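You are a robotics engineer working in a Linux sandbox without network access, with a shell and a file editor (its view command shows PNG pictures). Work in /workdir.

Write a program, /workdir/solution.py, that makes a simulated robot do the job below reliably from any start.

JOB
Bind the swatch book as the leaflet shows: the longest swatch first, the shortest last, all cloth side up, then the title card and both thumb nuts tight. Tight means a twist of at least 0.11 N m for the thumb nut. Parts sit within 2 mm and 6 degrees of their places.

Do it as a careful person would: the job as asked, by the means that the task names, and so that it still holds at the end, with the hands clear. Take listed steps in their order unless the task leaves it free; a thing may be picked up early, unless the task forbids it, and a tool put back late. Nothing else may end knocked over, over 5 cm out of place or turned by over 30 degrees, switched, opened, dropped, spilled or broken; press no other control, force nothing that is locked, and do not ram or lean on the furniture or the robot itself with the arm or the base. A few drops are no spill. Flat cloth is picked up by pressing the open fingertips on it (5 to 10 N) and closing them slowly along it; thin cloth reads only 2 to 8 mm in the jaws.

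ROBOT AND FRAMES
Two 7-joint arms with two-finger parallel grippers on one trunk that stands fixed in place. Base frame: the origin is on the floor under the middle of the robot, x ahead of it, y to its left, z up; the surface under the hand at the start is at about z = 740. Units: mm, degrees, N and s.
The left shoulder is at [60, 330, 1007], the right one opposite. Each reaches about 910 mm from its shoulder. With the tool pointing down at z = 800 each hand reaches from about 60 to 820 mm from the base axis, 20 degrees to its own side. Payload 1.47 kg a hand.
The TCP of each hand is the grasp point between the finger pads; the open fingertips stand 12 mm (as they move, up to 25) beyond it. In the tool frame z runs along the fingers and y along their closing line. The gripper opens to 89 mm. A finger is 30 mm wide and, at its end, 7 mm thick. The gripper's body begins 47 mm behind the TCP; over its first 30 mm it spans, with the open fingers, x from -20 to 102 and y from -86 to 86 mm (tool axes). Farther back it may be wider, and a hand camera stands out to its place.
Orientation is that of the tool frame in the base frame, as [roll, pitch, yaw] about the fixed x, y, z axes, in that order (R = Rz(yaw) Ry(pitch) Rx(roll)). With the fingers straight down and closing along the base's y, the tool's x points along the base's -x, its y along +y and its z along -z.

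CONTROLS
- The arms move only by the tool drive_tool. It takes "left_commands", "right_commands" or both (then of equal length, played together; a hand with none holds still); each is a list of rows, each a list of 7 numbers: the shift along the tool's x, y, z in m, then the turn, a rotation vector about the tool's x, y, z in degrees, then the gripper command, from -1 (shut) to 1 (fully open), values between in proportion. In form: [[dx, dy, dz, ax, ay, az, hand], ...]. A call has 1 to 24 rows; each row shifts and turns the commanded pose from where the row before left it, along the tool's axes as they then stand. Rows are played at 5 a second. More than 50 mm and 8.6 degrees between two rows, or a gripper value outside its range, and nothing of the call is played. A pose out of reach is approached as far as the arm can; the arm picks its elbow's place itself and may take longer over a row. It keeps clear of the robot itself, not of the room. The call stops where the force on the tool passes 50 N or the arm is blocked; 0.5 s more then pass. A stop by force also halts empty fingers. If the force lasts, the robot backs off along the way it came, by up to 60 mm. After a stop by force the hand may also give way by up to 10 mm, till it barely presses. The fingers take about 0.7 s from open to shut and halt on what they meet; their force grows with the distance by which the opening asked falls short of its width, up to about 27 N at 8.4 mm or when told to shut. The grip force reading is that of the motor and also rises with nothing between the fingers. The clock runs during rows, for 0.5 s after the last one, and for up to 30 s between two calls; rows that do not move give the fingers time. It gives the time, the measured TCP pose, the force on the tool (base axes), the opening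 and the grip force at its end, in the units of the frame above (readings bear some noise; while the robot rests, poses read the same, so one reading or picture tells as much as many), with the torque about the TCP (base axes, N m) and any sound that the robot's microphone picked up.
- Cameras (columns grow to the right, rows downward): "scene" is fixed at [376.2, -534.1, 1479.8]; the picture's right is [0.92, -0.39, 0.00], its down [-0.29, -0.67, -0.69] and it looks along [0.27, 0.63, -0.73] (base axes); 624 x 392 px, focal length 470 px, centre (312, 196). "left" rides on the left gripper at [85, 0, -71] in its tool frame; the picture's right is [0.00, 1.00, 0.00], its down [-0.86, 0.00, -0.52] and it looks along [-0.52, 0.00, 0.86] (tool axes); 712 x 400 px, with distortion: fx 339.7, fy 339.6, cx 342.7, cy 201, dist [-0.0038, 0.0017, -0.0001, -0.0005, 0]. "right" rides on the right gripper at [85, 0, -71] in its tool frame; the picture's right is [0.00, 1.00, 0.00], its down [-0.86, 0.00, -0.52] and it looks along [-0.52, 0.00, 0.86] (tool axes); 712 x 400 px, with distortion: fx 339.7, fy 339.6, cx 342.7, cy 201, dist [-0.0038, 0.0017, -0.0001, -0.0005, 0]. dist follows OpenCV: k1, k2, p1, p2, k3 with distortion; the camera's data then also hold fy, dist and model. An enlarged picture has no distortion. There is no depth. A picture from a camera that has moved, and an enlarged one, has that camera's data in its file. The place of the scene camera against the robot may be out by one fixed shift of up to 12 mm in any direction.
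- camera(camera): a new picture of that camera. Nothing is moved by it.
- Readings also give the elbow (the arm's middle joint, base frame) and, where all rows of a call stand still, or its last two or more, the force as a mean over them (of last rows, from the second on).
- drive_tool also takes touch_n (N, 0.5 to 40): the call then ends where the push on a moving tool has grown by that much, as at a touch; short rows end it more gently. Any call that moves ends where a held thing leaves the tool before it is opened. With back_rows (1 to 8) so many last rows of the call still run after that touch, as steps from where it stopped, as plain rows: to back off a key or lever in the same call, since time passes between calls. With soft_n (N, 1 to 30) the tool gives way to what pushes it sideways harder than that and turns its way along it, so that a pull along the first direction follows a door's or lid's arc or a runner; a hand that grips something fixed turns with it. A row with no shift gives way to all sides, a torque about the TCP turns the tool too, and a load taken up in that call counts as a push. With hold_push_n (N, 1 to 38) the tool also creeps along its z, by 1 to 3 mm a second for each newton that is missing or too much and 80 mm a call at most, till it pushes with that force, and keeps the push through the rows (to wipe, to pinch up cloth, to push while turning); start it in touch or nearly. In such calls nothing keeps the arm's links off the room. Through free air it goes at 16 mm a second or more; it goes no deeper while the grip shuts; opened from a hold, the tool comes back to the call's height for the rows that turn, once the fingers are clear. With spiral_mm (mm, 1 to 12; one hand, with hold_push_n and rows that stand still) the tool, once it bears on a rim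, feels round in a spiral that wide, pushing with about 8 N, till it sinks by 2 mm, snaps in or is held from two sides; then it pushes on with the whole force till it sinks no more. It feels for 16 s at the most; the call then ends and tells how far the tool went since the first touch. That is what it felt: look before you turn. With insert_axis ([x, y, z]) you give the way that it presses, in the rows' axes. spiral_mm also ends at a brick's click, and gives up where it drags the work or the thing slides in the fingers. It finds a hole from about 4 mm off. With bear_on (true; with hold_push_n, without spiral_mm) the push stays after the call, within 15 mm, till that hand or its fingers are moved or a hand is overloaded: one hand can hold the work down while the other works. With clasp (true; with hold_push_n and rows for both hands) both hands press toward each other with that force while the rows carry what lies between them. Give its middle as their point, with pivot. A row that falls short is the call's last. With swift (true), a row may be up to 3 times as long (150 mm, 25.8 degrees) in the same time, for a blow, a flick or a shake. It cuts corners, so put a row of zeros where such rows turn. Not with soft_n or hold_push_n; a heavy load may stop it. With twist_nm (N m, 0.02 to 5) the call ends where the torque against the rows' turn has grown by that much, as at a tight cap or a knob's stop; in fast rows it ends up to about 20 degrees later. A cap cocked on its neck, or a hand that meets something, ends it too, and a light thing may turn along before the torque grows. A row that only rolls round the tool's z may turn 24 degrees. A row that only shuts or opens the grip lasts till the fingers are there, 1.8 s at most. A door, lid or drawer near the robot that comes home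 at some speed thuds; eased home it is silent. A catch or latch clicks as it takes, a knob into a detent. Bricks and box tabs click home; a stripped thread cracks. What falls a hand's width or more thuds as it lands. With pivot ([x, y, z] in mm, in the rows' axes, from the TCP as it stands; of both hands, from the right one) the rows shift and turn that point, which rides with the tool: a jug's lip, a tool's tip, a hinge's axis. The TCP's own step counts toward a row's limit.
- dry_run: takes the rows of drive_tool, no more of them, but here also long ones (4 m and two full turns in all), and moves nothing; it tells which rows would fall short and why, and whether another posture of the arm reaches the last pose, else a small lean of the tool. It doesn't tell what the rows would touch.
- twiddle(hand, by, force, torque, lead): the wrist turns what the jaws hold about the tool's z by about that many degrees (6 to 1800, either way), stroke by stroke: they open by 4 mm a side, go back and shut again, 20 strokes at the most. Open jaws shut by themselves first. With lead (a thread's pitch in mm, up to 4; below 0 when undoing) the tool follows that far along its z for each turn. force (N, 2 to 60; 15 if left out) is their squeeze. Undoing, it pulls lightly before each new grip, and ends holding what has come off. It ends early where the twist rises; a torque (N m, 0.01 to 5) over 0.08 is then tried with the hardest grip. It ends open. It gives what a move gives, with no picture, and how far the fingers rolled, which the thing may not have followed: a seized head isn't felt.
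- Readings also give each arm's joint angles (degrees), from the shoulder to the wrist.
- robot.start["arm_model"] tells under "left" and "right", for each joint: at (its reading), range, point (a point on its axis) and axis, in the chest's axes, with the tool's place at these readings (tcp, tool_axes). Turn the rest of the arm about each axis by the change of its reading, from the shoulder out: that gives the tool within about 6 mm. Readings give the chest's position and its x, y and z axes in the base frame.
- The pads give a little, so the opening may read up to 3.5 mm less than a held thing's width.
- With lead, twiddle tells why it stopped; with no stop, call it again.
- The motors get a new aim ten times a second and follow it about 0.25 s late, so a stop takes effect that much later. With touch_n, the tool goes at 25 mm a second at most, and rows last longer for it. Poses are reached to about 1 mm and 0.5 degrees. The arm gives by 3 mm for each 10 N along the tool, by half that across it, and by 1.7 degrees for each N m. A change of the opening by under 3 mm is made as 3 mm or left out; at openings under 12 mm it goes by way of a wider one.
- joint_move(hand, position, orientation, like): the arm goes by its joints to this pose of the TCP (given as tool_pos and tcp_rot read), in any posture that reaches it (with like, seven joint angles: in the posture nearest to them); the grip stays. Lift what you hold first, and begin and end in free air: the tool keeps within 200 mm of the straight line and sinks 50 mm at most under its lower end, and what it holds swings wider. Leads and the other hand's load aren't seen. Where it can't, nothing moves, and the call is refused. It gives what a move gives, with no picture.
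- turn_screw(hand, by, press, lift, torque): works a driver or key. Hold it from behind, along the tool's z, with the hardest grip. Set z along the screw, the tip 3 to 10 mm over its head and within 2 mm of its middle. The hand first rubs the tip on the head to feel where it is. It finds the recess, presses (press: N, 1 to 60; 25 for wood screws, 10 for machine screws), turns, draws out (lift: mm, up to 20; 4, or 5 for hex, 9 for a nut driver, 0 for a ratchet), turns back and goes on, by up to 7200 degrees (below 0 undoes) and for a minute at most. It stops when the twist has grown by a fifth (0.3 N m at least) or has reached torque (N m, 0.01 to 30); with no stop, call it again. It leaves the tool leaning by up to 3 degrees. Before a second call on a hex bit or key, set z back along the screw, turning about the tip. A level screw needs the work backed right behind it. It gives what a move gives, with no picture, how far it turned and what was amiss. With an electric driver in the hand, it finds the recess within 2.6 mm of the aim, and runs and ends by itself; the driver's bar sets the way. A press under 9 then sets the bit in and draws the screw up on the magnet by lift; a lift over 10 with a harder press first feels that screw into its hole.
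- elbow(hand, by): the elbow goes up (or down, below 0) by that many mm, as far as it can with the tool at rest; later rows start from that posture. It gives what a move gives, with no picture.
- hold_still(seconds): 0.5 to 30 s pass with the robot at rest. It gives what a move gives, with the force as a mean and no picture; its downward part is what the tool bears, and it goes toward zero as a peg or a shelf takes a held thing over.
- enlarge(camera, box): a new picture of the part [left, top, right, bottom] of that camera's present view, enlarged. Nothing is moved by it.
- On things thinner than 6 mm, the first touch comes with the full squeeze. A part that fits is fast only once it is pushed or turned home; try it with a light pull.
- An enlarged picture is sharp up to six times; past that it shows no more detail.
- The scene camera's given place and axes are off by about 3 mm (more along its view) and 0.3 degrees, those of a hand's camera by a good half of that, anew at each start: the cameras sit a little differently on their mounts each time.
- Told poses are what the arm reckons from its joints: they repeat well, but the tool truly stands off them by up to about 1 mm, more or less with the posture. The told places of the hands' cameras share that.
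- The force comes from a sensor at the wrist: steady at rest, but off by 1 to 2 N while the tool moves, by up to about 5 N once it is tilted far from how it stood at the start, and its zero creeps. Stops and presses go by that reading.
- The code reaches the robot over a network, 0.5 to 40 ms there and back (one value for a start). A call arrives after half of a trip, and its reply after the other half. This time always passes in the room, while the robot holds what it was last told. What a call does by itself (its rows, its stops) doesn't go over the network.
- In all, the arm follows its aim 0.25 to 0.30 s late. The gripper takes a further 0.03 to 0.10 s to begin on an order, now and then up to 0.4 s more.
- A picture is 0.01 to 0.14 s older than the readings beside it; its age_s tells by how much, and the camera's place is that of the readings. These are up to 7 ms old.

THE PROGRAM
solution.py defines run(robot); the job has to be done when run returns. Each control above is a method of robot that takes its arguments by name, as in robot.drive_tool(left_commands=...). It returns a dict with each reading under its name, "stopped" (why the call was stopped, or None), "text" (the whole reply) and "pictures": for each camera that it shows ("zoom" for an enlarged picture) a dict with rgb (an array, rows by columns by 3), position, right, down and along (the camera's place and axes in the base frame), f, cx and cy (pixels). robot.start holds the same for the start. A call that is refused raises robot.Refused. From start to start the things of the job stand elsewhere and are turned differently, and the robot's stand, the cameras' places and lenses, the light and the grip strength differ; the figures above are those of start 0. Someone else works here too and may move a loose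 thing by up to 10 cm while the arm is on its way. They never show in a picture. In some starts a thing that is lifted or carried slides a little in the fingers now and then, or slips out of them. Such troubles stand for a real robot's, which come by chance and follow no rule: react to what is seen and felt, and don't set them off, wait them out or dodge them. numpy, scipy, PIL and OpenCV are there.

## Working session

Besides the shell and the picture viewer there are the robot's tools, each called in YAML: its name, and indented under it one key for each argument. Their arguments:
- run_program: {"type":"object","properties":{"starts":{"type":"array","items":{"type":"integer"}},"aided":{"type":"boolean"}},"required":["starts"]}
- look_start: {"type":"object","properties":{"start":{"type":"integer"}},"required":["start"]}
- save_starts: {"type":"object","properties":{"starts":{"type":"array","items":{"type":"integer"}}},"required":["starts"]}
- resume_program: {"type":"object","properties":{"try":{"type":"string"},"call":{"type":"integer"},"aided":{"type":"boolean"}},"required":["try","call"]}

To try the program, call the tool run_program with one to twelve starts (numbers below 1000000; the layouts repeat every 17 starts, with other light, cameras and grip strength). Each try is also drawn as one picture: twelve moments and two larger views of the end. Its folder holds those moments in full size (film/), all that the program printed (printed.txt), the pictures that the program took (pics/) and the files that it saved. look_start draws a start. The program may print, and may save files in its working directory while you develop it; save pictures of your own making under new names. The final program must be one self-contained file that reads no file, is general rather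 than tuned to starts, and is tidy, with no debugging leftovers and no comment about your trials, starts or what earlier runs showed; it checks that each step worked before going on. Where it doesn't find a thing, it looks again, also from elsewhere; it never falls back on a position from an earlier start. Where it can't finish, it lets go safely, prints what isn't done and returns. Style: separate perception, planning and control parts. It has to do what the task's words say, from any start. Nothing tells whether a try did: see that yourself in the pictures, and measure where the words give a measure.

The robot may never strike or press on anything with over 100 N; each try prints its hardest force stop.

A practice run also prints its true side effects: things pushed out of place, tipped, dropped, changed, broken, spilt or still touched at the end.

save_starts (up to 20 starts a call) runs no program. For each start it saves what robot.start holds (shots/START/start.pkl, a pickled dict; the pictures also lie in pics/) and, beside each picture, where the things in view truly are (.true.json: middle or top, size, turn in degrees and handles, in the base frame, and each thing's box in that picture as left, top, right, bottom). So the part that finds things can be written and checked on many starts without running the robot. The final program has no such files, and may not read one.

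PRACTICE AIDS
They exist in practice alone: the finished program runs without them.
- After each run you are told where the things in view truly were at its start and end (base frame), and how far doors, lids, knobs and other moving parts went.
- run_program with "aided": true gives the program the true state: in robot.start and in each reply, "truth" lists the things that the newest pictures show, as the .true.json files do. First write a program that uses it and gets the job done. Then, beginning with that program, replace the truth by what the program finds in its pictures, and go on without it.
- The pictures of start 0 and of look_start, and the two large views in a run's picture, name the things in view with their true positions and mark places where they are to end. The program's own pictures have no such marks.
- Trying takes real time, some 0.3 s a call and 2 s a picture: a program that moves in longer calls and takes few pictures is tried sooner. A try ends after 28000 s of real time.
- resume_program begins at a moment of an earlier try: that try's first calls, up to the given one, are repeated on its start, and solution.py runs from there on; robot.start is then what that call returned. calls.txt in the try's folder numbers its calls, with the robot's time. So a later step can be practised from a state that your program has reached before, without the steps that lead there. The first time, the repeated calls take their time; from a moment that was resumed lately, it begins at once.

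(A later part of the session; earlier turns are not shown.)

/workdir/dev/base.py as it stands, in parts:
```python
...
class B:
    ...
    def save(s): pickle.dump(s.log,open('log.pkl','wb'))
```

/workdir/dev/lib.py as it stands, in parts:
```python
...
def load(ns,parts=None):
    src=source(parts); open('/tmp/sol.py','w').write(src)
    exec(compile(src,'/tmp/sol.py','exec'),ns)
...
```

run_program:
  starts: [114,115,116,117,118,119,120,121,122,124,125,126]

```text
start 114: the program ran to its end; ended at 628 s after 242 calls; force stops 0; side effects: none; picture: runs/034_start114/film.png
truly, at the start (base frame, mm): red swatch middle [584.0, -68.0, 758.0], turned -88.0 degrees; green swatch middle [592.0, 426.0, 758.0], turned -91.0 degrees; cream swatch middle [590.0, 244.0, 758.0], turned -89.0 degrees; blue swatch middle [578.0, -247.0, 758.0], turned -88.0 degrees; yellow swatch middle [576.0, 25.0, 758.0], turned -91.0 degrees; purple swatch middle [574.0, 514.0, 758.0], turned -89.0 degrees; teal swatch middle [572.0, -157.0, 758.0], turned -88.0 degrees; orange swatch middle [525.0, 335.0, 758.0], turned -91.0 degrees; pink swatch middle [663.0, 334.0, 758.0], turned -89.0 degrees; title card middle [712.0, 24.0, 758.0], turned -90.0 degrees; thumb nut middle [458.0, -178.0, 756.0], turned -173.0 degrees; thumb nut middle [725.0, -140.0, 756.0], turned -91.0 degrees; book back middle [578.0, 134.0, 770.0], turned -90.0 degrees; swatch work board middle [609.0, 134.0, 748.0], turned -90.0 degrees
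truly, at the end (base frame, mm): red swatch middle [579.0, 135.0, 754.0], turned -90.0 degrees; green swatch middle [588.0, 134.0, 757.0], turned -90.0 degrees; cream swatch middle [595.0, 135.0, 760.0], turned -90.0 degrees; blue swatch middle [603.0, 134.0, 763.0], turned -90.0 degrees; yellow swatch middle [611.0, 134.0, 766.0], turned -90.0 degrees; purple swatch middle [619.0, 134.0, 769.0], turned -90.0 degrees; teal swatch middle [627.0, 135.0, 772.0], turned -91.0 degrees; orange swatch middle [635.0, 134.0, 775.0], turned -89.0 degrees; pink swatch middle [643.0, 135.0, 778.0], turned -90.0 degrees; title card middle [652.0, 135.0, 781.0], turned -90.0 degrees; thumb nut middle [664.0, 152.0, 790.0], turned -177.0 degrees; thumb nut middle [664.0, 116.0, 790.0], turned -120.0 degrees
The book is bound and both nuts are tight.

start 115: the program ran to its end; ended at 637 s after 246 calls; force stops 0; side effects: none; picture: runs/034_start115/film.png
truly, at the start (base frame, mm): red swatch middle [584.0, -18.0, 758.0], turned -88.0 degrees; green swatch middle [592.0, 476.0, 758.0], turned -91.0 degrees; cream swatch middle [590.0, 294.0, 758.0], turned -89.0 degrees; blue swatch middle [578.0, -197.0, 758.0], turned -88.0 degrees; yellow swatch middle [576.0, 75.0, 758.0], turned -91.0 degrees; purple swatch middle [574.0, 564.0, 758.0], turned -89.0 degrees; teal swatch middle [572.0, -107.0, 758.0], turned -88.0 degrees; orange swatch middle [525.0, 385.0, 758.0], turned -91.0 degrees; pink swatch middle [663.0, 384.0, 758.0], turned -89.0 degrees; title card middle [712.0, 74.0, 758.0], turned -90.0 degrees; thumb nut middle [584.0, -323.0, 747.0], turned -37.0 degrees; thumb nut middle [851.0, -104.0, 747.0], turned 167.0 degrees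; book back middle [578.0, 184.0, 770.0], turned -90.0 degrees; swatch work board middle [609.0, 184.0, 748.0], turned -90.0 degrees
truly, at the end (base frame, mm): red swatch middle [579.0, 183.0, 754.0], turned -90.0 degrees; green swatch middle [587.0, 184.0, 757.0], turned -90.0 degrees; cream swatch middle [595.0, 184.0, 760.0], turned -90.0 degrees; blue swatch middle [603.0, 183.0, 763.0], turned -89.0 degrees; yellow swatch middle [611.0, 184.0, 766.0], turned -90.0 degrees; purple swatch middle [619.0, 184.0, 769.0], turned -89.0 degrees; teal swatch middle [627.0, 184.0, 772.0], turned -90.0 degrees; orange swatch middle [635.0, 184.0, 775.0], turned -90.0 degrees; pink swatch middle [643.0, 184.0, 778.0], turned -89.0 degrees; title card middle [652.0, 184.0, 781.0], turned -89.0 degrees; thumb nut middle [664.0, 202.0, 790.0], turned -1.0 degrees; thumb nut middle [664.0, 166.0, 790.0], turned 60.0 degrees
The book is bound and both nuts are tight.

start 116: the program ran to its end; ended at 766 s after 310 calls; force stops 0; side effects: none; picture: runs/034_start116/film.png
truly, at the start (base frame, mm): red swatch middle [634.0, 82.0, 758.0], turned -88.0 degrees; green swatch middle [642.0, 576.0, 758.0], turned -91.0 degrees; cream swatch middle [640.0, 394.0, 758.0], turned -89.0 degrees; blue swatch middle [628.0, -97.0, 758.0], turned -88.0 degrees; yellow swatch middle [626.0, 175.0, 758.0], turned -91.0 degrees; purple swatch middle [624.0, 664.0, 758.0], turned -89.0 degrees; teal swatch middle [622.0, -7.0, 758.0], turned -88.0 degrees; orange swatch middle [575.0, 485.0, 758.0], turned -91.0 degrees; pink swatch middle [713.0, 484.0, 758.0], turned -89.0 degrees; title card middle [762.0, 174.0, 758.0], turned -90.0 degrees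; thumb nut middle [796.0, -49.0, 756.0], turned 144.0 degrees; thumb nut middle [650.0, -174.0, 747.0], turned 59.0 degrees; book back middle [628.0, 284.0, 770.0], turned -90.0 degrees; swatch work board middle [659.0, 284.0, 748.0], turned -90.0 degrees
truly, at the end (base frame, mm): red swatch middle [629.0, 284.0, 754.0], turned -90.0 degrees; green swatch middle [637.0, 285.0, 757.0], turned -90.0 degrees; cream swatch middle [645.0, 286.0, 760.0], turned -90.0 degrees; blue swatch middle [653.0, 285.0, 763.0], turned -90.0 degrees; yellow swatch middle [661.0, 285.0, 766.0], turned -90.0 degrees; purple swatch middle [669.0, 285.0, 769.0], turned -90.0 degrees; teal swatch middle [676.0, 286.0, 772.0], turned -91.0 degrees; orange swatch middle [685.0, 286.0, 775.0], turned -90.0 degrees; pink swatch middle [692.0, 285.0, 778.0], turned -91.0 degrees; title card middle [701.0, 286.0, 781.0], turned -90.0 degrees; thumb nut middle [714.0, 267.0, 790.0], turned 119.0 degrees; thumb nut middle [714.0, 303.0, 790.0], turned 0.0 degrees; book back middle [628.0, 285.0, 770.0], turned -90.0 degrees
Trying again: the left hand lost its load.
Trying again: the right hand lost its load.
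Trying again: the right hand lost its load.
The book is bound and both nuts are tight.

start 117: the program ran to its end; ended at 651 s after 264 calls; force stops 0; side effects: none; picture: runs/034_start117/film.png
truly, at the start (base frame, mm): red swatch middle [634.0, -18.0, 758.0], turned -88.0 degrees; green swatch middle [642.0, 476.0, 758.0], turned -91.0 degrees; cream swatch middle [640.0, 294.0, 758.0], turned -89.0 degrees; blue swatch middle [628.0, -197.0, 758.0], turned -88.0 degrees; yellow swatch middle [626.0, 75.0, 758.0], turned -91.0 degrees; purple swatch middle [624.0, 564.0, 758.0], turned -89.0 degrees; teal swatch middle [622.0, -107.0, 758.0], turned -88.0 degrees; orange swatch middle [575.0, 385.0, 758.0], turned -91.0 degrees; pink swatch middle [713.0, 384.0, 758.0], turned -89.0 degrees; title card middle [762.0, 74.0, 758.0], turned -90.0 degrees; thumb nut middle [853.0, -101.0, 747.0], turned -136.0 degrees; thumb nut middle [717.0, -284.0, 747.0], turned 172.0 degrees; book back middle [628.0, 184.0, 770.0], turned -90.0 degrees; swatch work board middle [659.0, 184.0, 748.0], turned -90.0 degrees
truly, at the end (base frame, mm): red swatch middle [629.0, 184.0, 754.0], turned -90.0 degrees; green swatch middle [637.0, 184.0, 757.0], turned -90.0 degrees; cream swatch middle [644.0, 184.0, 760.0], turned -90.0 degrees; blue swatch middle [652.0, 184.0, 763.0], turned -90.0 degrees; yellow swatch middle [660.0, 184.0, 766.0], turned -91.0 degrees; purple swatch middle [668.0, 185.0, 769.0], turned -91.0 degrees; teal swatch middle [676.0, 184.0, 772.0], turned -90.0 degrees; orange swatch middle [685.0, 184.0, 775.0], turned -91.0 degrees; pink swatch middle [692.0, 184.0, 778.0], turned -90.0 degrees; title card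 middle [702.0, 184.0, 781.0], turned -90.0 degrees; thumb nut middle [713.0, 166.0, 790.0], turned 105.0 degrees; thumb nut middle [713.0, 202.0, 790.0], turned -156.0 degrees
Trying again: the jaws missed a thumb nut.
The book is bound and both nuts are tight.

start 118: the program ran to its end; ended at 660 s after 272 calls; force stops 0; side effects: none; picture: runs/034_start118/film.png
truly, at the start (base frame, mm): red swatch middle [584.0, -18.0, 758.0], turned -88.0 degrees; green swatch middle [592.0, 476.0, 758.0], turned -91.0 degrees; cream swatch middle [590.0, 294.0, 758.0], turned -89.0 degrees; blue swatch middle [578.0, -197.0, 758.0], turned -88.0 degrees; yellow swatch middle [576.0, 75.0, 758.0], turned -91.0 degrees; purple swatch middle [574.0, 564.0, 758.0], turned -89.0 degrees; teal swatch middle [572.0, -107.0, 758.0], turned -88.0 degrees; orange swatch middle [525.0, 385.0, 758.0], turned -91.0 degrees; pink swatch middle [663.0, 384.0, 758.0], turned -89.0 degrees; title card middle [712.0, 74.0, 758.0], turned -90.0 degrees; thumb nut middle [457.0, 40.0, 756.0], turned 32.0 degrees; thumb nut middle [666.0, -225.0, 756.0], turned -102.0 degrees; book back middle [578.0, 184.0, 770.0], turned -90.0 degrees; swatch work board middle [609.0, 184.0, 748.0], turned -90.0 degrees
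truly, at the end (base frame, mm): red swatch middle [580.0, 185.0, 754.0], turned -90.0 degrees; green swatch middle [587.0, 184.0, 757.0], turned -90.0 degrees; cream swatch middle [596.0, 184.0, 760.0], turned -90.0 degrees; blue swatch middle [603.0, 184.0, 763.0], turned -90.0 degrees; yellow swatch middle [611.0, 184.0, 766.0], turned -90.0 degrees; purple swatch middle [619.0, 185.0, 769.0], turned -91.0 degrees; teal swatch middle [627.0, 184.0, 772.0], turned -90.0 degrees; orange swatch middle [635.0, 184.0, 775.0], turned -89.0 degrees; pink swatch middle [644.0, 185.0, 778.0], turned -89.0 degrees; title card middle [652.0, 185.0, 781.0], turned -89.0 degrees; thumb nut middle [664.0, 167.0, 790.0], turned -72.0 degrees; thumb nut middle [664.0, 203.0, 790.0], turned -73.0 degrees
Trying again: the left hand lost its load.
Trying again: the jaws missed a thumb nut.
The book is bound and both nuts are tight.

start 119: the program ran to its end; ended at 664 s after 263 calls; force stops 0; side effects: none; picture: runs/034_start119/film.png
truly, at the start (base frame, mm): red swatch middle [634.0, -68.0, 758.0], turned -88.0 degrees; green swatch middle [642.0, 426.0, 758.0], turned -91.0 degrees; cream swatch middle [640.0, 244.0, 758.0], turned -89.0 degrees; blue swatch middle [628.0, -247.0, 758.0], turned -88.0 degrees; yellow swatch middle [626.0, 25.0, 758.0], turned -91.0 degrees; purple swatch middle [624.0, 514.0, 758.0], turned -89.0 degrees; teal swatch middle [622.0, -157.0, 758.0], turned -88.0 degrees; orange swatch middle [575.0, 335.0, 758.0], turned -91.0 degrees; pink swatch middle [713.0, 334.0, 758.0], turned -89.0 degrees; title card middle [762.0, 24.0, 758.0], turned -90.0 degrees; thumb nut middle [750.0, -123.0, 756.0],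 turned -96.0 degrees; thumb nut middle [765.0, -22.0, 756.0], turned 91.0 degrees; book back middle [628.0, 134.0, 770.0], turned -90.0 degrees; swatch work board middle [659.0, 134.0, 748.0], turned -90.0 degrees
truly, at the end (base frame, mm): red swatch middle [628.0, 134.0, 754.0], turned -90.0 degrees; green swatch middle [636.0, 133.0, 757.0], turned -90.0 degrees; cream swatch middle [644.0, 133.0, 760.0], turned -90.0 degrees; blue swatch middle [652.0, 134.0, 763.0], turned -90.0 degrees; yellow swatch middle [660.0, 134.0, 766.0], turned -91.0 degrees; purple swatch middle [668.0, 133.0, 769.0], turned -89.0 degrees; teal swatch middle [676.0, 134.0, 772.0], turned -90.0 degrees; orange swatch middle [684.0, 134.0, 775.0], turned -90.0 degrees; pink swatch middle [692.0, 133.0, 778.0], turned -90.0 degrees; title card middle [701.0, 133.0, 781.0], turned -90.0 degrees; thumb nut middle [713.0, 152.0, 790.0], turned -119.0 degrees; thumb nut middle [713.0, 116.0, 790.0], turned 15.0 degrees
The book is bound and both nuts are tight.

start 120: the program ran to its end; ended at 635 s after 255 calls; force stops 0; side effects: none; picture: runs/034_start120/film.png
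truly, at the start (base frame, mm): red swatch middle [584.0, -68.0, 758.0], turned -88.0 degrees; green swatch middle [592.0, 426.0, 758.0], turned -91.0 degrees; cream swatch middle [590.0, 244.0, 758.0], turned -89.0 degrees; blue swatch middle [578.0, -247.0, 758.0], turned -88.0 degrees; yellow swatch middle [576.0, 25.0, 758.0], turned -91.0 degrees; purple swatch middle [574.0, 514.0, 758.0], turned -89.0 degrees; teal swatch middle [572.0, -157.0, 758.0], turned -88.0 degrees; orange swatch middle [525.0, 335.0, 758.0], turned -91.0 degrees; pink swatch middle [663.0, 334.0, 758.0], turned -89.0 degrees; title card middle [712.0, 24.0, 758.0], turned -90.0 degrees; thumb nut middle [800.0, -172.0, 747.0], turned -8.0 degrees; thumb nut middle [716.0, -60.0, 756.0], turned -53.0 degrees; book back middle [578.0, 134.0, 770.0], turned -90.0 degrees; swatch work board middle [609.0, 134.0, 748.0], turned -90.0 degrees
truly, at the end (base frame, mm): red swatch middle [579.0, 135.0, 754.0], turned -91.0 degrees; green swatch middle [586.0, 135.0, 757.0], turned -91.0 degrees; orange swatch middle [635.0, 133.0, 775.0], turned -89.0 degrees; pink swatch middle [643.0, 134.0, 778.0], turned -91.0 degrees; title card middle [652.0, 134.0, 781.0], turned -91.0 degrees; thumb nut middle [664.0, 152.0, 790.0], turned -63.0 degrees; thumb nut middle [664.0, 116.0, 790.0], turned -34.0 degrees
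The book is bound and both nuts are tight.

start 121: the program ran to its end; ended at 634 s after 249 calls; force stops 0; side effects: none; picture: runs/034_start121/film.png
truly, at the start (base frame, mm): red swatch middle [584.0, -68.0, 758.0], turned -88.0 degrees; green swatch middle [592.0, 426.0, 758.0], turned -91.0 degrees; cream swatch middle [590.0, 244.0, 758.0], turned -89.0 degrees; blue swatch middle [578.0, -247.0, 758.0], turned -88.0 degrees; yellow swatch middle [576.0, 25.0, 758.0], turned -91.0 degrees; purple swatch middle [574.0, 514.0, 758.0], turned -89.0 degrees; teal swatch middle [572.0, -157.0, 758.0], turned -88.0 degrees; orange swatch middle [525.0, 335.0, 758.0], turned -91.0 degrees; pink swatch middle [663.0, 334.0, 758.0], turned -89.0 degrees; title card middle [712.0, 24.0, 758.0], turned -90.0 degrees; thumb nut middle [669.0, -289.0, 756.0], turned -101.0 degrees; thumb nut middle [587.0, -295.0, 756.0], turned -107.0 degrees; book back middle [578.0, 134.0, 770.0], turned -90.0 degrees; swatch work board middle [609.0, 134.0, 748.0], turned -90.0 degrees
truly, at the end (base frame, mm): red swatch middle [578.0, 133.0, 754.0], turned -90.0 degrees; green swatch middle [587.0, 134.0, 757.0], turned -90.0 degrees; cream swatch middle [595.0, 134.0, 760.0], turned -90.0 degrees; blue swatch middle [603.0, 135.0, 763.0], turned -91.0 degrees; yellow swatch middle [611.0, 134.0, 766.0], turned -90.0 degrees; purple swatch middle [619.0, 135.0, 769.0], turned -90.0 degrees; teal swatch middle [627.0, 134.0, 772.0], turned -90.0 degrees; orange swatch middle [635.0, 134.0, 775.0], turned -90.0 degrees; pink swatch middle [643.0, 134.0, 778.0], turned -89.0 degrees; title card middle [652.0, 135.0, 781.0], turned -89.0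 degrees; thumb nut middle [664.0, 116.0, 790.0], turned -72.0 degrees; thumb nut middle [664.0, 152.0, 790.0], turned -78.0 degrees
Trying again: the right hand lost its load.
The book is bound and both nuts are tight.

start 122: the program ran to its end; ended at 626 s after 243 calls; force stops 0; side effects: none; picture: runs/034_start122/film.png
truly, at the start (base frame, mm): red swatch middle [584.0, -18.0, 758.0], turned -88.0 degrees; green swatch middle [592.0, 476.0, 758.0], turned -91.0 degrees; cream swatch middle [590.0, 294.0, 758.0], turned -89.0 degrees; blue swatch middle [578.0, -197.0, 758.0], turned -88.0 degrees; yellow swatch middle [576.0, 75.0, 758.0], turned -91.0 degrees; purple swatch middle [574.0, 564.0, 758.0], turned -89.0 degrees; teal swatch middle [572.0, -107.0, 758.0], turned -88.0 degrees; orange swatch middle [525.0, 385.0, 758.0], turned -91.0 degrees; pink swatch middle [663.0, 384.0, 758.0], turned -89.0 degrees; title card middle [712.0, 74.0, 758.0], turned -90.0 degrees; thumb nut middle [709.0, 177.0, 756.0], turned -79.0 degrees; thumb nut middle [730.0, -141.0, 756.0], turned 28.0 degrees; book back middle [578.0, 184.0, 770.0], turned -90.0 degrees; swatch work board middle [609.0, 184.0, 748.0], turned -90.0 degrees
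truly, at the end (base frame, mm): red swatch middle [579.0, 184.0, 754.0], turned -90.0 degrees; green swatch middle [586.0, 186.0, 757.0], turned -91.0 degrees; cream swatch middle [595.0, 185.0, 760.0], turned -90.0 degrees; blue swatch middle [602.0, 184.0, 763.0], turned -90.0 degrees; yellow swatch middle [611.0, 184.0, 766.0], turned -90.0 degrees; purple swatch middle [619.0, 184.0, 769.0], turned -90.0 degrees; teal swatch middle [627.0, 185.0, 772.0], turned -90.0 degrees; orange swatch middle [635.0, 185.0, 775.0], turned -90.0 degrees; pink swatch middle [643.0, 185.0, 778.0], turned -90.0 degrees; title card middle [651.0, 184.0, 781.0], turned -90.0 degrees; thumb nut middle [664.0, 166.0, 790.0], turned -123.0 degrees; thumb nut middle [664.0, 202.0, 790.0], turned -2.0 degrees
The book is bound and both nuts are tight.

start 124: the program ran to its end; ended at 610 s after 245 calls; force stops 0; side effects: none; picture: runs/034_start124/film.png
truly, at the start (base frame, mm): red swatch middle [584.0, 82.0, 758.0], turned -88.0 degrees; green swatch middle [592.0, 576.0, 758.0], turned -91.0 degrees; cream swatch middle [590.0, 394.0, 758.0], turned -89.0 degrees; blue swatch middle [578.0, -97.0, 758.0], turned -88.0 degrees; yellow swatch middle [576.0, 175.0, 758.0], turned -91.0 degrees; purple swatch middle [574.0, 664.0, 758.0], turned -89.0 degrees; teal swatch middle [572.0, -7.0, 758.0], turned -88.0 degrees; orange swatch middle [525.0, 485.0, 758.0], turned -91.0 degrees; pink swatch middle [663.0, 484.0, 758.0], turned -89.0 degrees; title card middle [712.0, 174.0, 758.0], turned -90.0 degrees; thumb nut middle [665.0, -17.0, 756.0], turned 27.0 degrees; thumb nut middle [450.0, 168.0, 756.0], turned -58.0 degrees; book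 back middle [578.0, 284.0, 770.0], turned -90.0 degrees; swatch work board middle [609.0, 284.0, 748.0], turned -90.0 degrees
truly, at the end (base frame, mm): red swatch middle [579.0, 284.0, 754.0], turned -90.0 degrees; green swatch middle [588.0, 284.0, 757.0], turned -90.0 degrees; cream swatch middle [595.0, 284.0, 760.0], turned -90.0 degrees; blue swatch middle [603.0, 284.0, 763.0], turned -90.0 degrees; yellow swatch middle [611.0, 284.0, 766.0], turned -90.0 degrees; purple swatch middle [618.0, 285.0, 769.0], turned -90.0 degrees; teal swatch middle [627.0, 285.0, 772.0], turned -90.0 degrees; title card middle [652.0, 284.0, 781.0], turned -89.0 degrees; thumb nut middle [664.0, 302.0, 790.0], turned 8.0 degrees; thumb nut middle [664.0, 266.0, 790.0], turned 12.0 degrees; book back middle [578.0, 284.0, 770.0], turned -90.0 degrees; swatch work board middle [609.0, 284.0, 748.0], turned -90.0 degrees
The book is bound and both nuts are tight.

start 125: the program ran to its end; ended at 688 s after 277 calls; force stops 0; side effects: none; picture: runs/034_start125/film.png
truly, at the start (base frame, mm): red swatch middle [584.0, -118.0, 758.0], turned -88.0 degrees; green swatch middle [592.0, 376.0, 758.0], turned -91.0 degrees; cream swatch middle [590.0, 194.0, 758.0], turned -89.0 degrees; blue swatch middle [578.0, -297.0, 758.0], turned -88.0 degrees; yellow swatch middle [576.0, -25.0, 758.0], turned -91.0 degrees; purple swatch middle [574.0, 464.0, 758.0], turned -89.0 degrees; teal swatch middle [572.0, -207.0, 758.0], turned -88.0 degrees; orange swatch middle [525.0, 285.0, 758.0], turned -91.0 degrees; pink swatch middle [663.0, 284.0, 758.0], turned -89.0 degrees; title card middle [712.0, -26.0, 758.0], turned -90.0 degrees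; thumb nut middle [664.0, -329.0, 756.0], turned 87.0 degrees; thumb nut middle [742.0, -263.0, 756.0], turned 58.0 degrees; book back middle [578.0, 84.0, 770.0], turned -90.0 degrees; swatch work board middle [609.0, 84.0, 748.0], turned -90.0 degrees
truly, at the end (base frame, mm): red swatch middle [578.0, 84.0, 754.0], turned -90.0 degrees; green swatch middle [586.0, 84.0, 757.0], turned -90.0 degrees; cream swatch middle [594.0, 85.0, 760.0], turned -90.0 degrees; blue swatch middle [603.0, 85.0, 763.0], turned -90.0 degrees; yellow swatch middle [611.0, 85.0, 766.0], turned -90.0 degrees; purple swatch middle [619.0, 84.0, 769.0], turned -90.0 degrees; teal swatch middle [627.0, 84.0, 772.0], turned -90.0 degrees; orange swatch middle [635.0, 85.0, 775.0], turned -90.0 degrees; pink swatch middle [643.0, 85.0, 778.0], turned -90.0 degrees; title card middle [652.0, 85.0, 781.0], turned -89.0 degrees; thumb nut middle [664.0, 103.0, 790.0], turned 66.0 degrees; thumb nut middle [664.0, 67.0, 790.0], turned 64.0 degrees
The book is bound and both nuts are tight.

start 126: the program ran to its end; ended at 633 s after 237 calls; force stops 0; side effects: none; picture: runs/034_start126/film.png
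truly, at the start (base frame, mm): red swatch middle [634.0, -18.0, 758.0], turned -88.0 degrees; green swatch middle [642.0, 476.0, 758.0], turned -91.0 degrees; cream swatch middle [640.0, 294.0, 758.0], turned -89.0 degrees; blue swatch middle [628.0, -197.0, 758.0], turned -88.0 degrees; yellow swatch middle [626.0, 75.0, 758.0], turned -91.0 degrees; purple swatch middle [624.0, 564.0, 758.0], turned -89.0 degrees; teal swatch middle [622.0, -107.0, 758.0], turned -88.0 degrees; orange swatch middle [575.0, 385.0, 758.0], turned -91.0 degrees; pink swatch middle [713.0, 384.0, 758.0], turned -89.0 degrees; title card middle [762.0, 74.0, 758.0], turned -90.0 degrees; thumb nut middle [480.0, 20.0, 748.0], turned 96.0 degrees; thumb nut middle [769.0, -86.0, 756.0], turned 36.0 degrees; book back middle [628.0, 184.0, 770.0], turned -90.0 degrees; swatch work board middle [659.0, 184.0, 748.0], turned -90.0 degrees
truly, at the end (base frame, mm): red swatch middle [628.0, 184.0, 754.0], turned -90.0 degrees; green swatch middle [637.0, 185.0, 757.0], turned -91.0 degrees; orange swatch middle [685.0, 184.0, 775.0], turned -91.0 degrees; pink swatch middle [692.0, 185.0, 778.0], turned -90.0 degrees; title card middle [701.0, 185.0, 781.0], turned -90.0 degrees; thumb nut middle [714.0, 202.0, 790.0], turned -62.0 degrees; thumb nut middle [714.0, 166.0, 790.0], turned -85.0 degrees
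The book is bound and both nuts are tight.
```

```bash
cd /workdir && md5sum solution.py runs/034_start126/solution.py && ls runs/034_start120/film && python - <<'E'
import glob,json,os,numpy as np,cv2
from PIL import Image
tiles=[]
for s,c in ((120,(590,134)),(124,(590,284)),(126,(640,184)),(122,(590,184)),(116,(640,284)),(118,(590,184))):
    fs=sorted(glob.glob(f'runs/034_start{s}/pics/*.png')); best=None
    for f in fs[int(len(fs)*0.62):]:
        j=json.load(open(f[:-4]+'.json'))
        if 'dist' not in j: continue
        A=np.array([j['right'],j['down'],j['along']]); pts=np.array([[c[0]+dx,c[1]+dy,765] for dx in(-115,95) for dy in(-35,35)])
        l=(pts-j['position'])@A.T; uv=l[:,:2]/l[:,2:]*j['f']+(j['cx'],j['cy'])
        if (l[:,2]>0).all() and (uv>0).all() and (uv<(712,400)).all(): best=f
    last=[f for f in fs if 'zoom' in f][-1]
    for f in (best,last):
        im=np.array(Image.open(f).convert('RGB').resize((480,270))) if f else np.zeros((270,480,3),np.uint8)
        cv2.putText(im,f'{s} {os.path.basename(f)[:3] if f else "-"}',(4,20),0,0.7,(255,0,0),2); tiles.append(im)
Image.fromarray(np.vstack([np.hstack(tiles[i:i+4]) for i in range(0,12,4)])).save('pics/m.png')
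E
```

```text
87f1345af8c5c77bbba903ccdf8255df  solution.py
87f1345af8c5c77bbba903ccdf8255df  runs/034_start126/solution.py
00_0s.png
01_25s.png
02_52s.png
03_79s.png
04_102s.png
05_121s.png
06_153s.png
07_184s.png
08_229s.png
09_342s.png
10_464s.png
11_635s.png
```

View /workdir/pics/m.png

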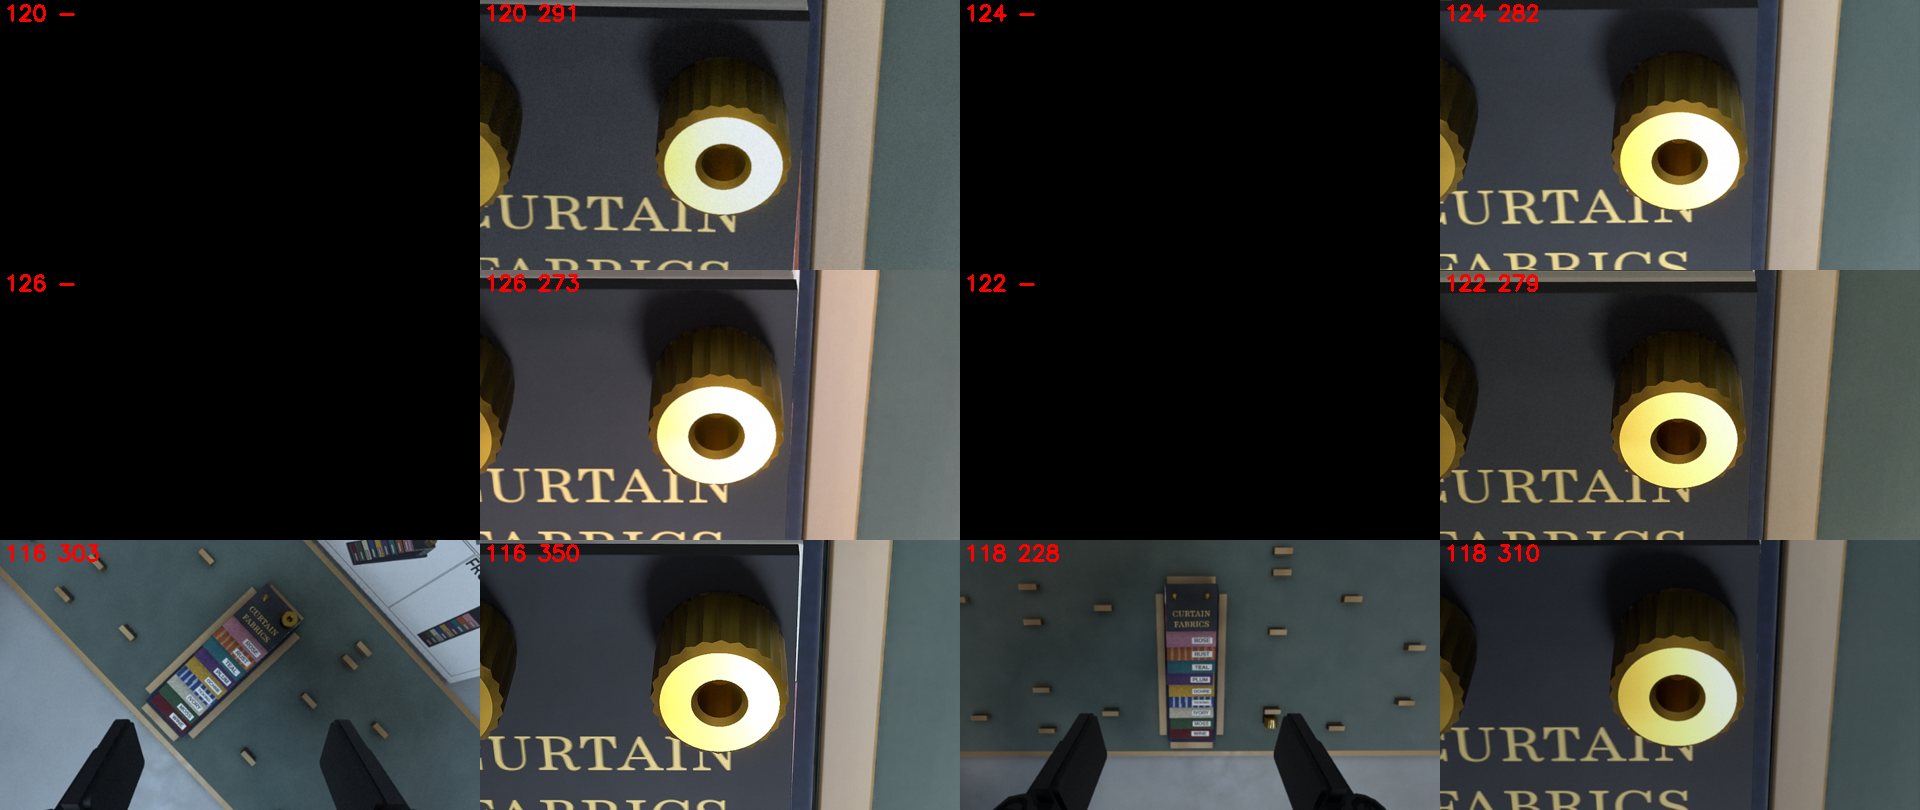

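View /workdir/runs/034_start126/film.png

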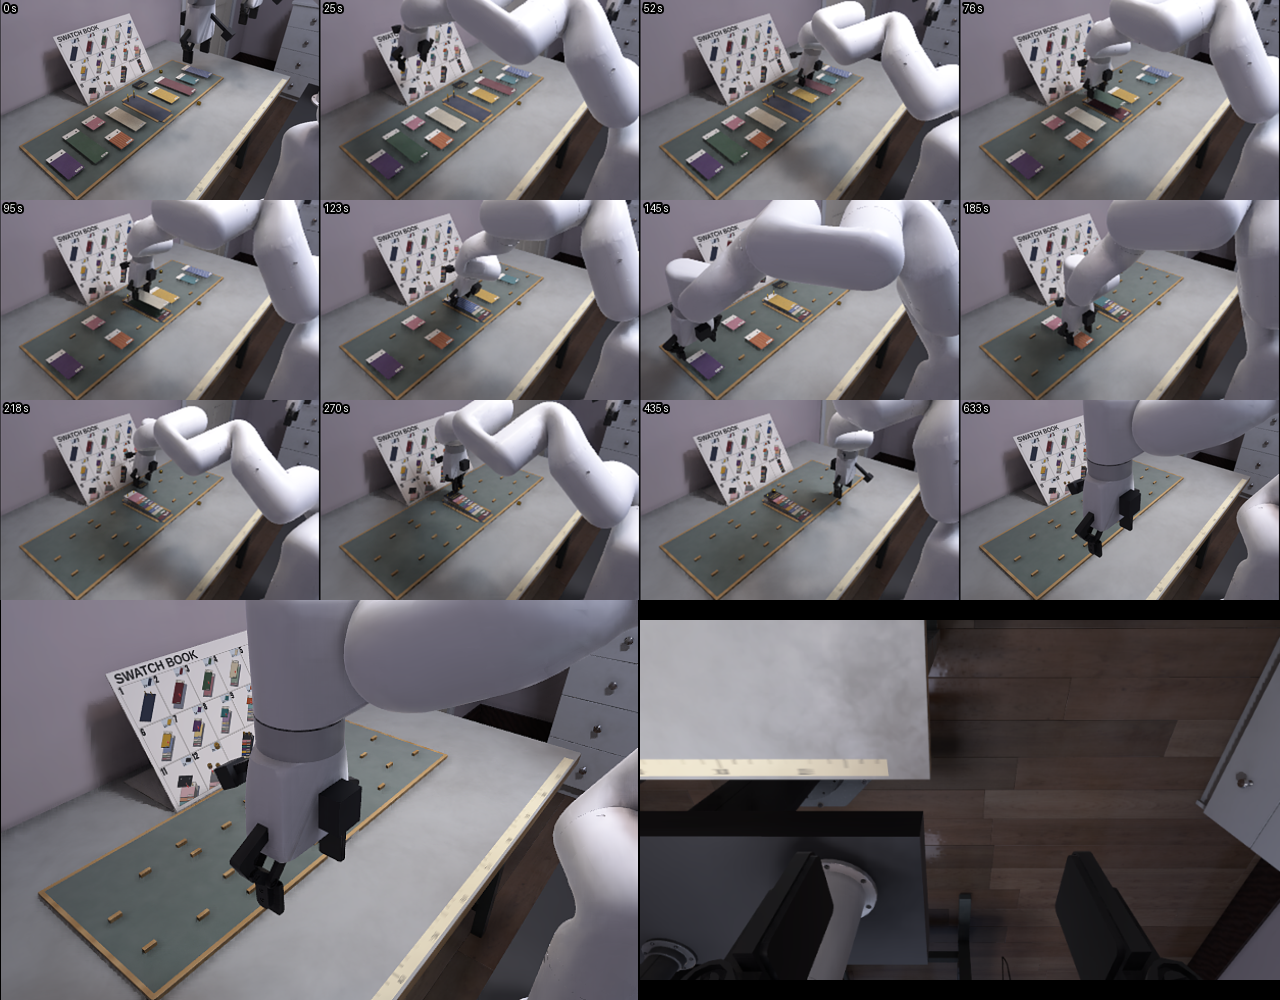

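```bash
cd /workdir && python - <<'E'
import glob,os,numpy as np,cv2
from PIL import Image
tiles=[]
for s in (120,124,126):
    for f in sorted(glob.glob(f'runs/034_start{s}/film/*.png'))[8:11]:
        im=Image.open(f).convert('RGB'); w,h=im.size
        c=np.array(im.crop((int(w*.3),int(h*.33),int(w*.72),int(h*.73))).resize((560,336),Image.LANCZOS))
        c=np.clip(c*1.35,0,255).astype(np.uint8); cv2.putText(c,f'{s} {os.path.basename(f)[3:-4]}',(4,20),0,0.7,(255,0,0),2); tiles.append(c)
Image.fromarray(np.vstack([np.hstack(tiles[i:i+3]) for i in range(0,9,3)])).save('pics/m.png')
E
```

```text
(no output)
```

View /workdir/pics/m.png

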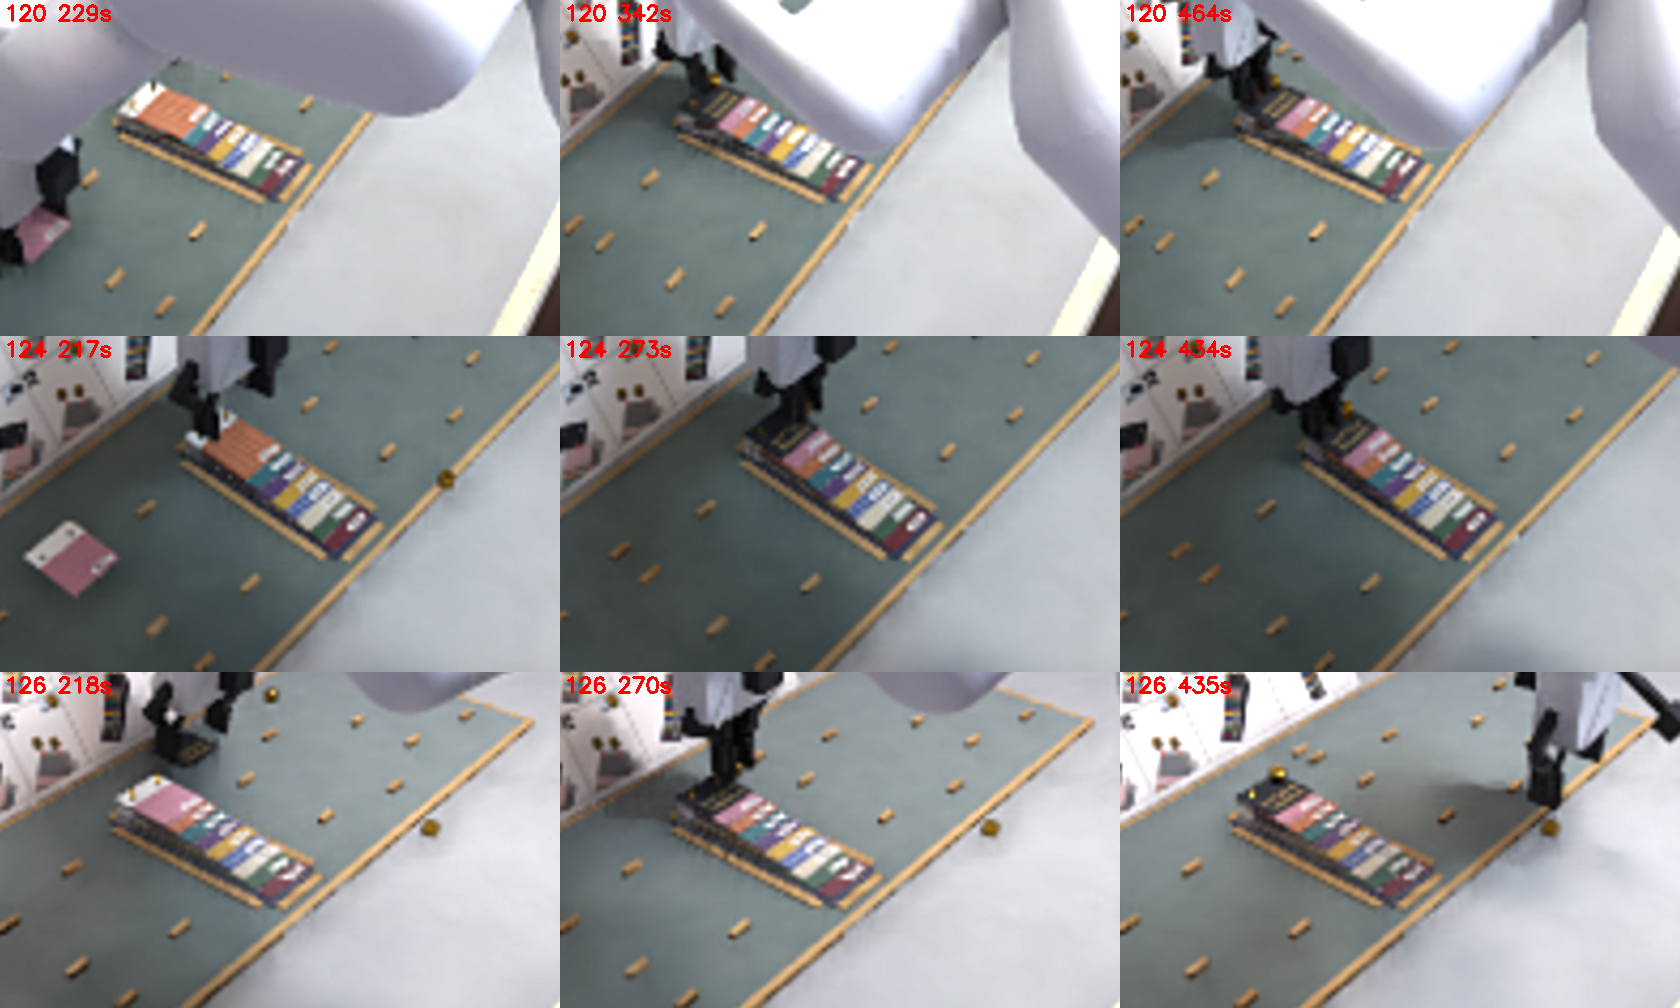

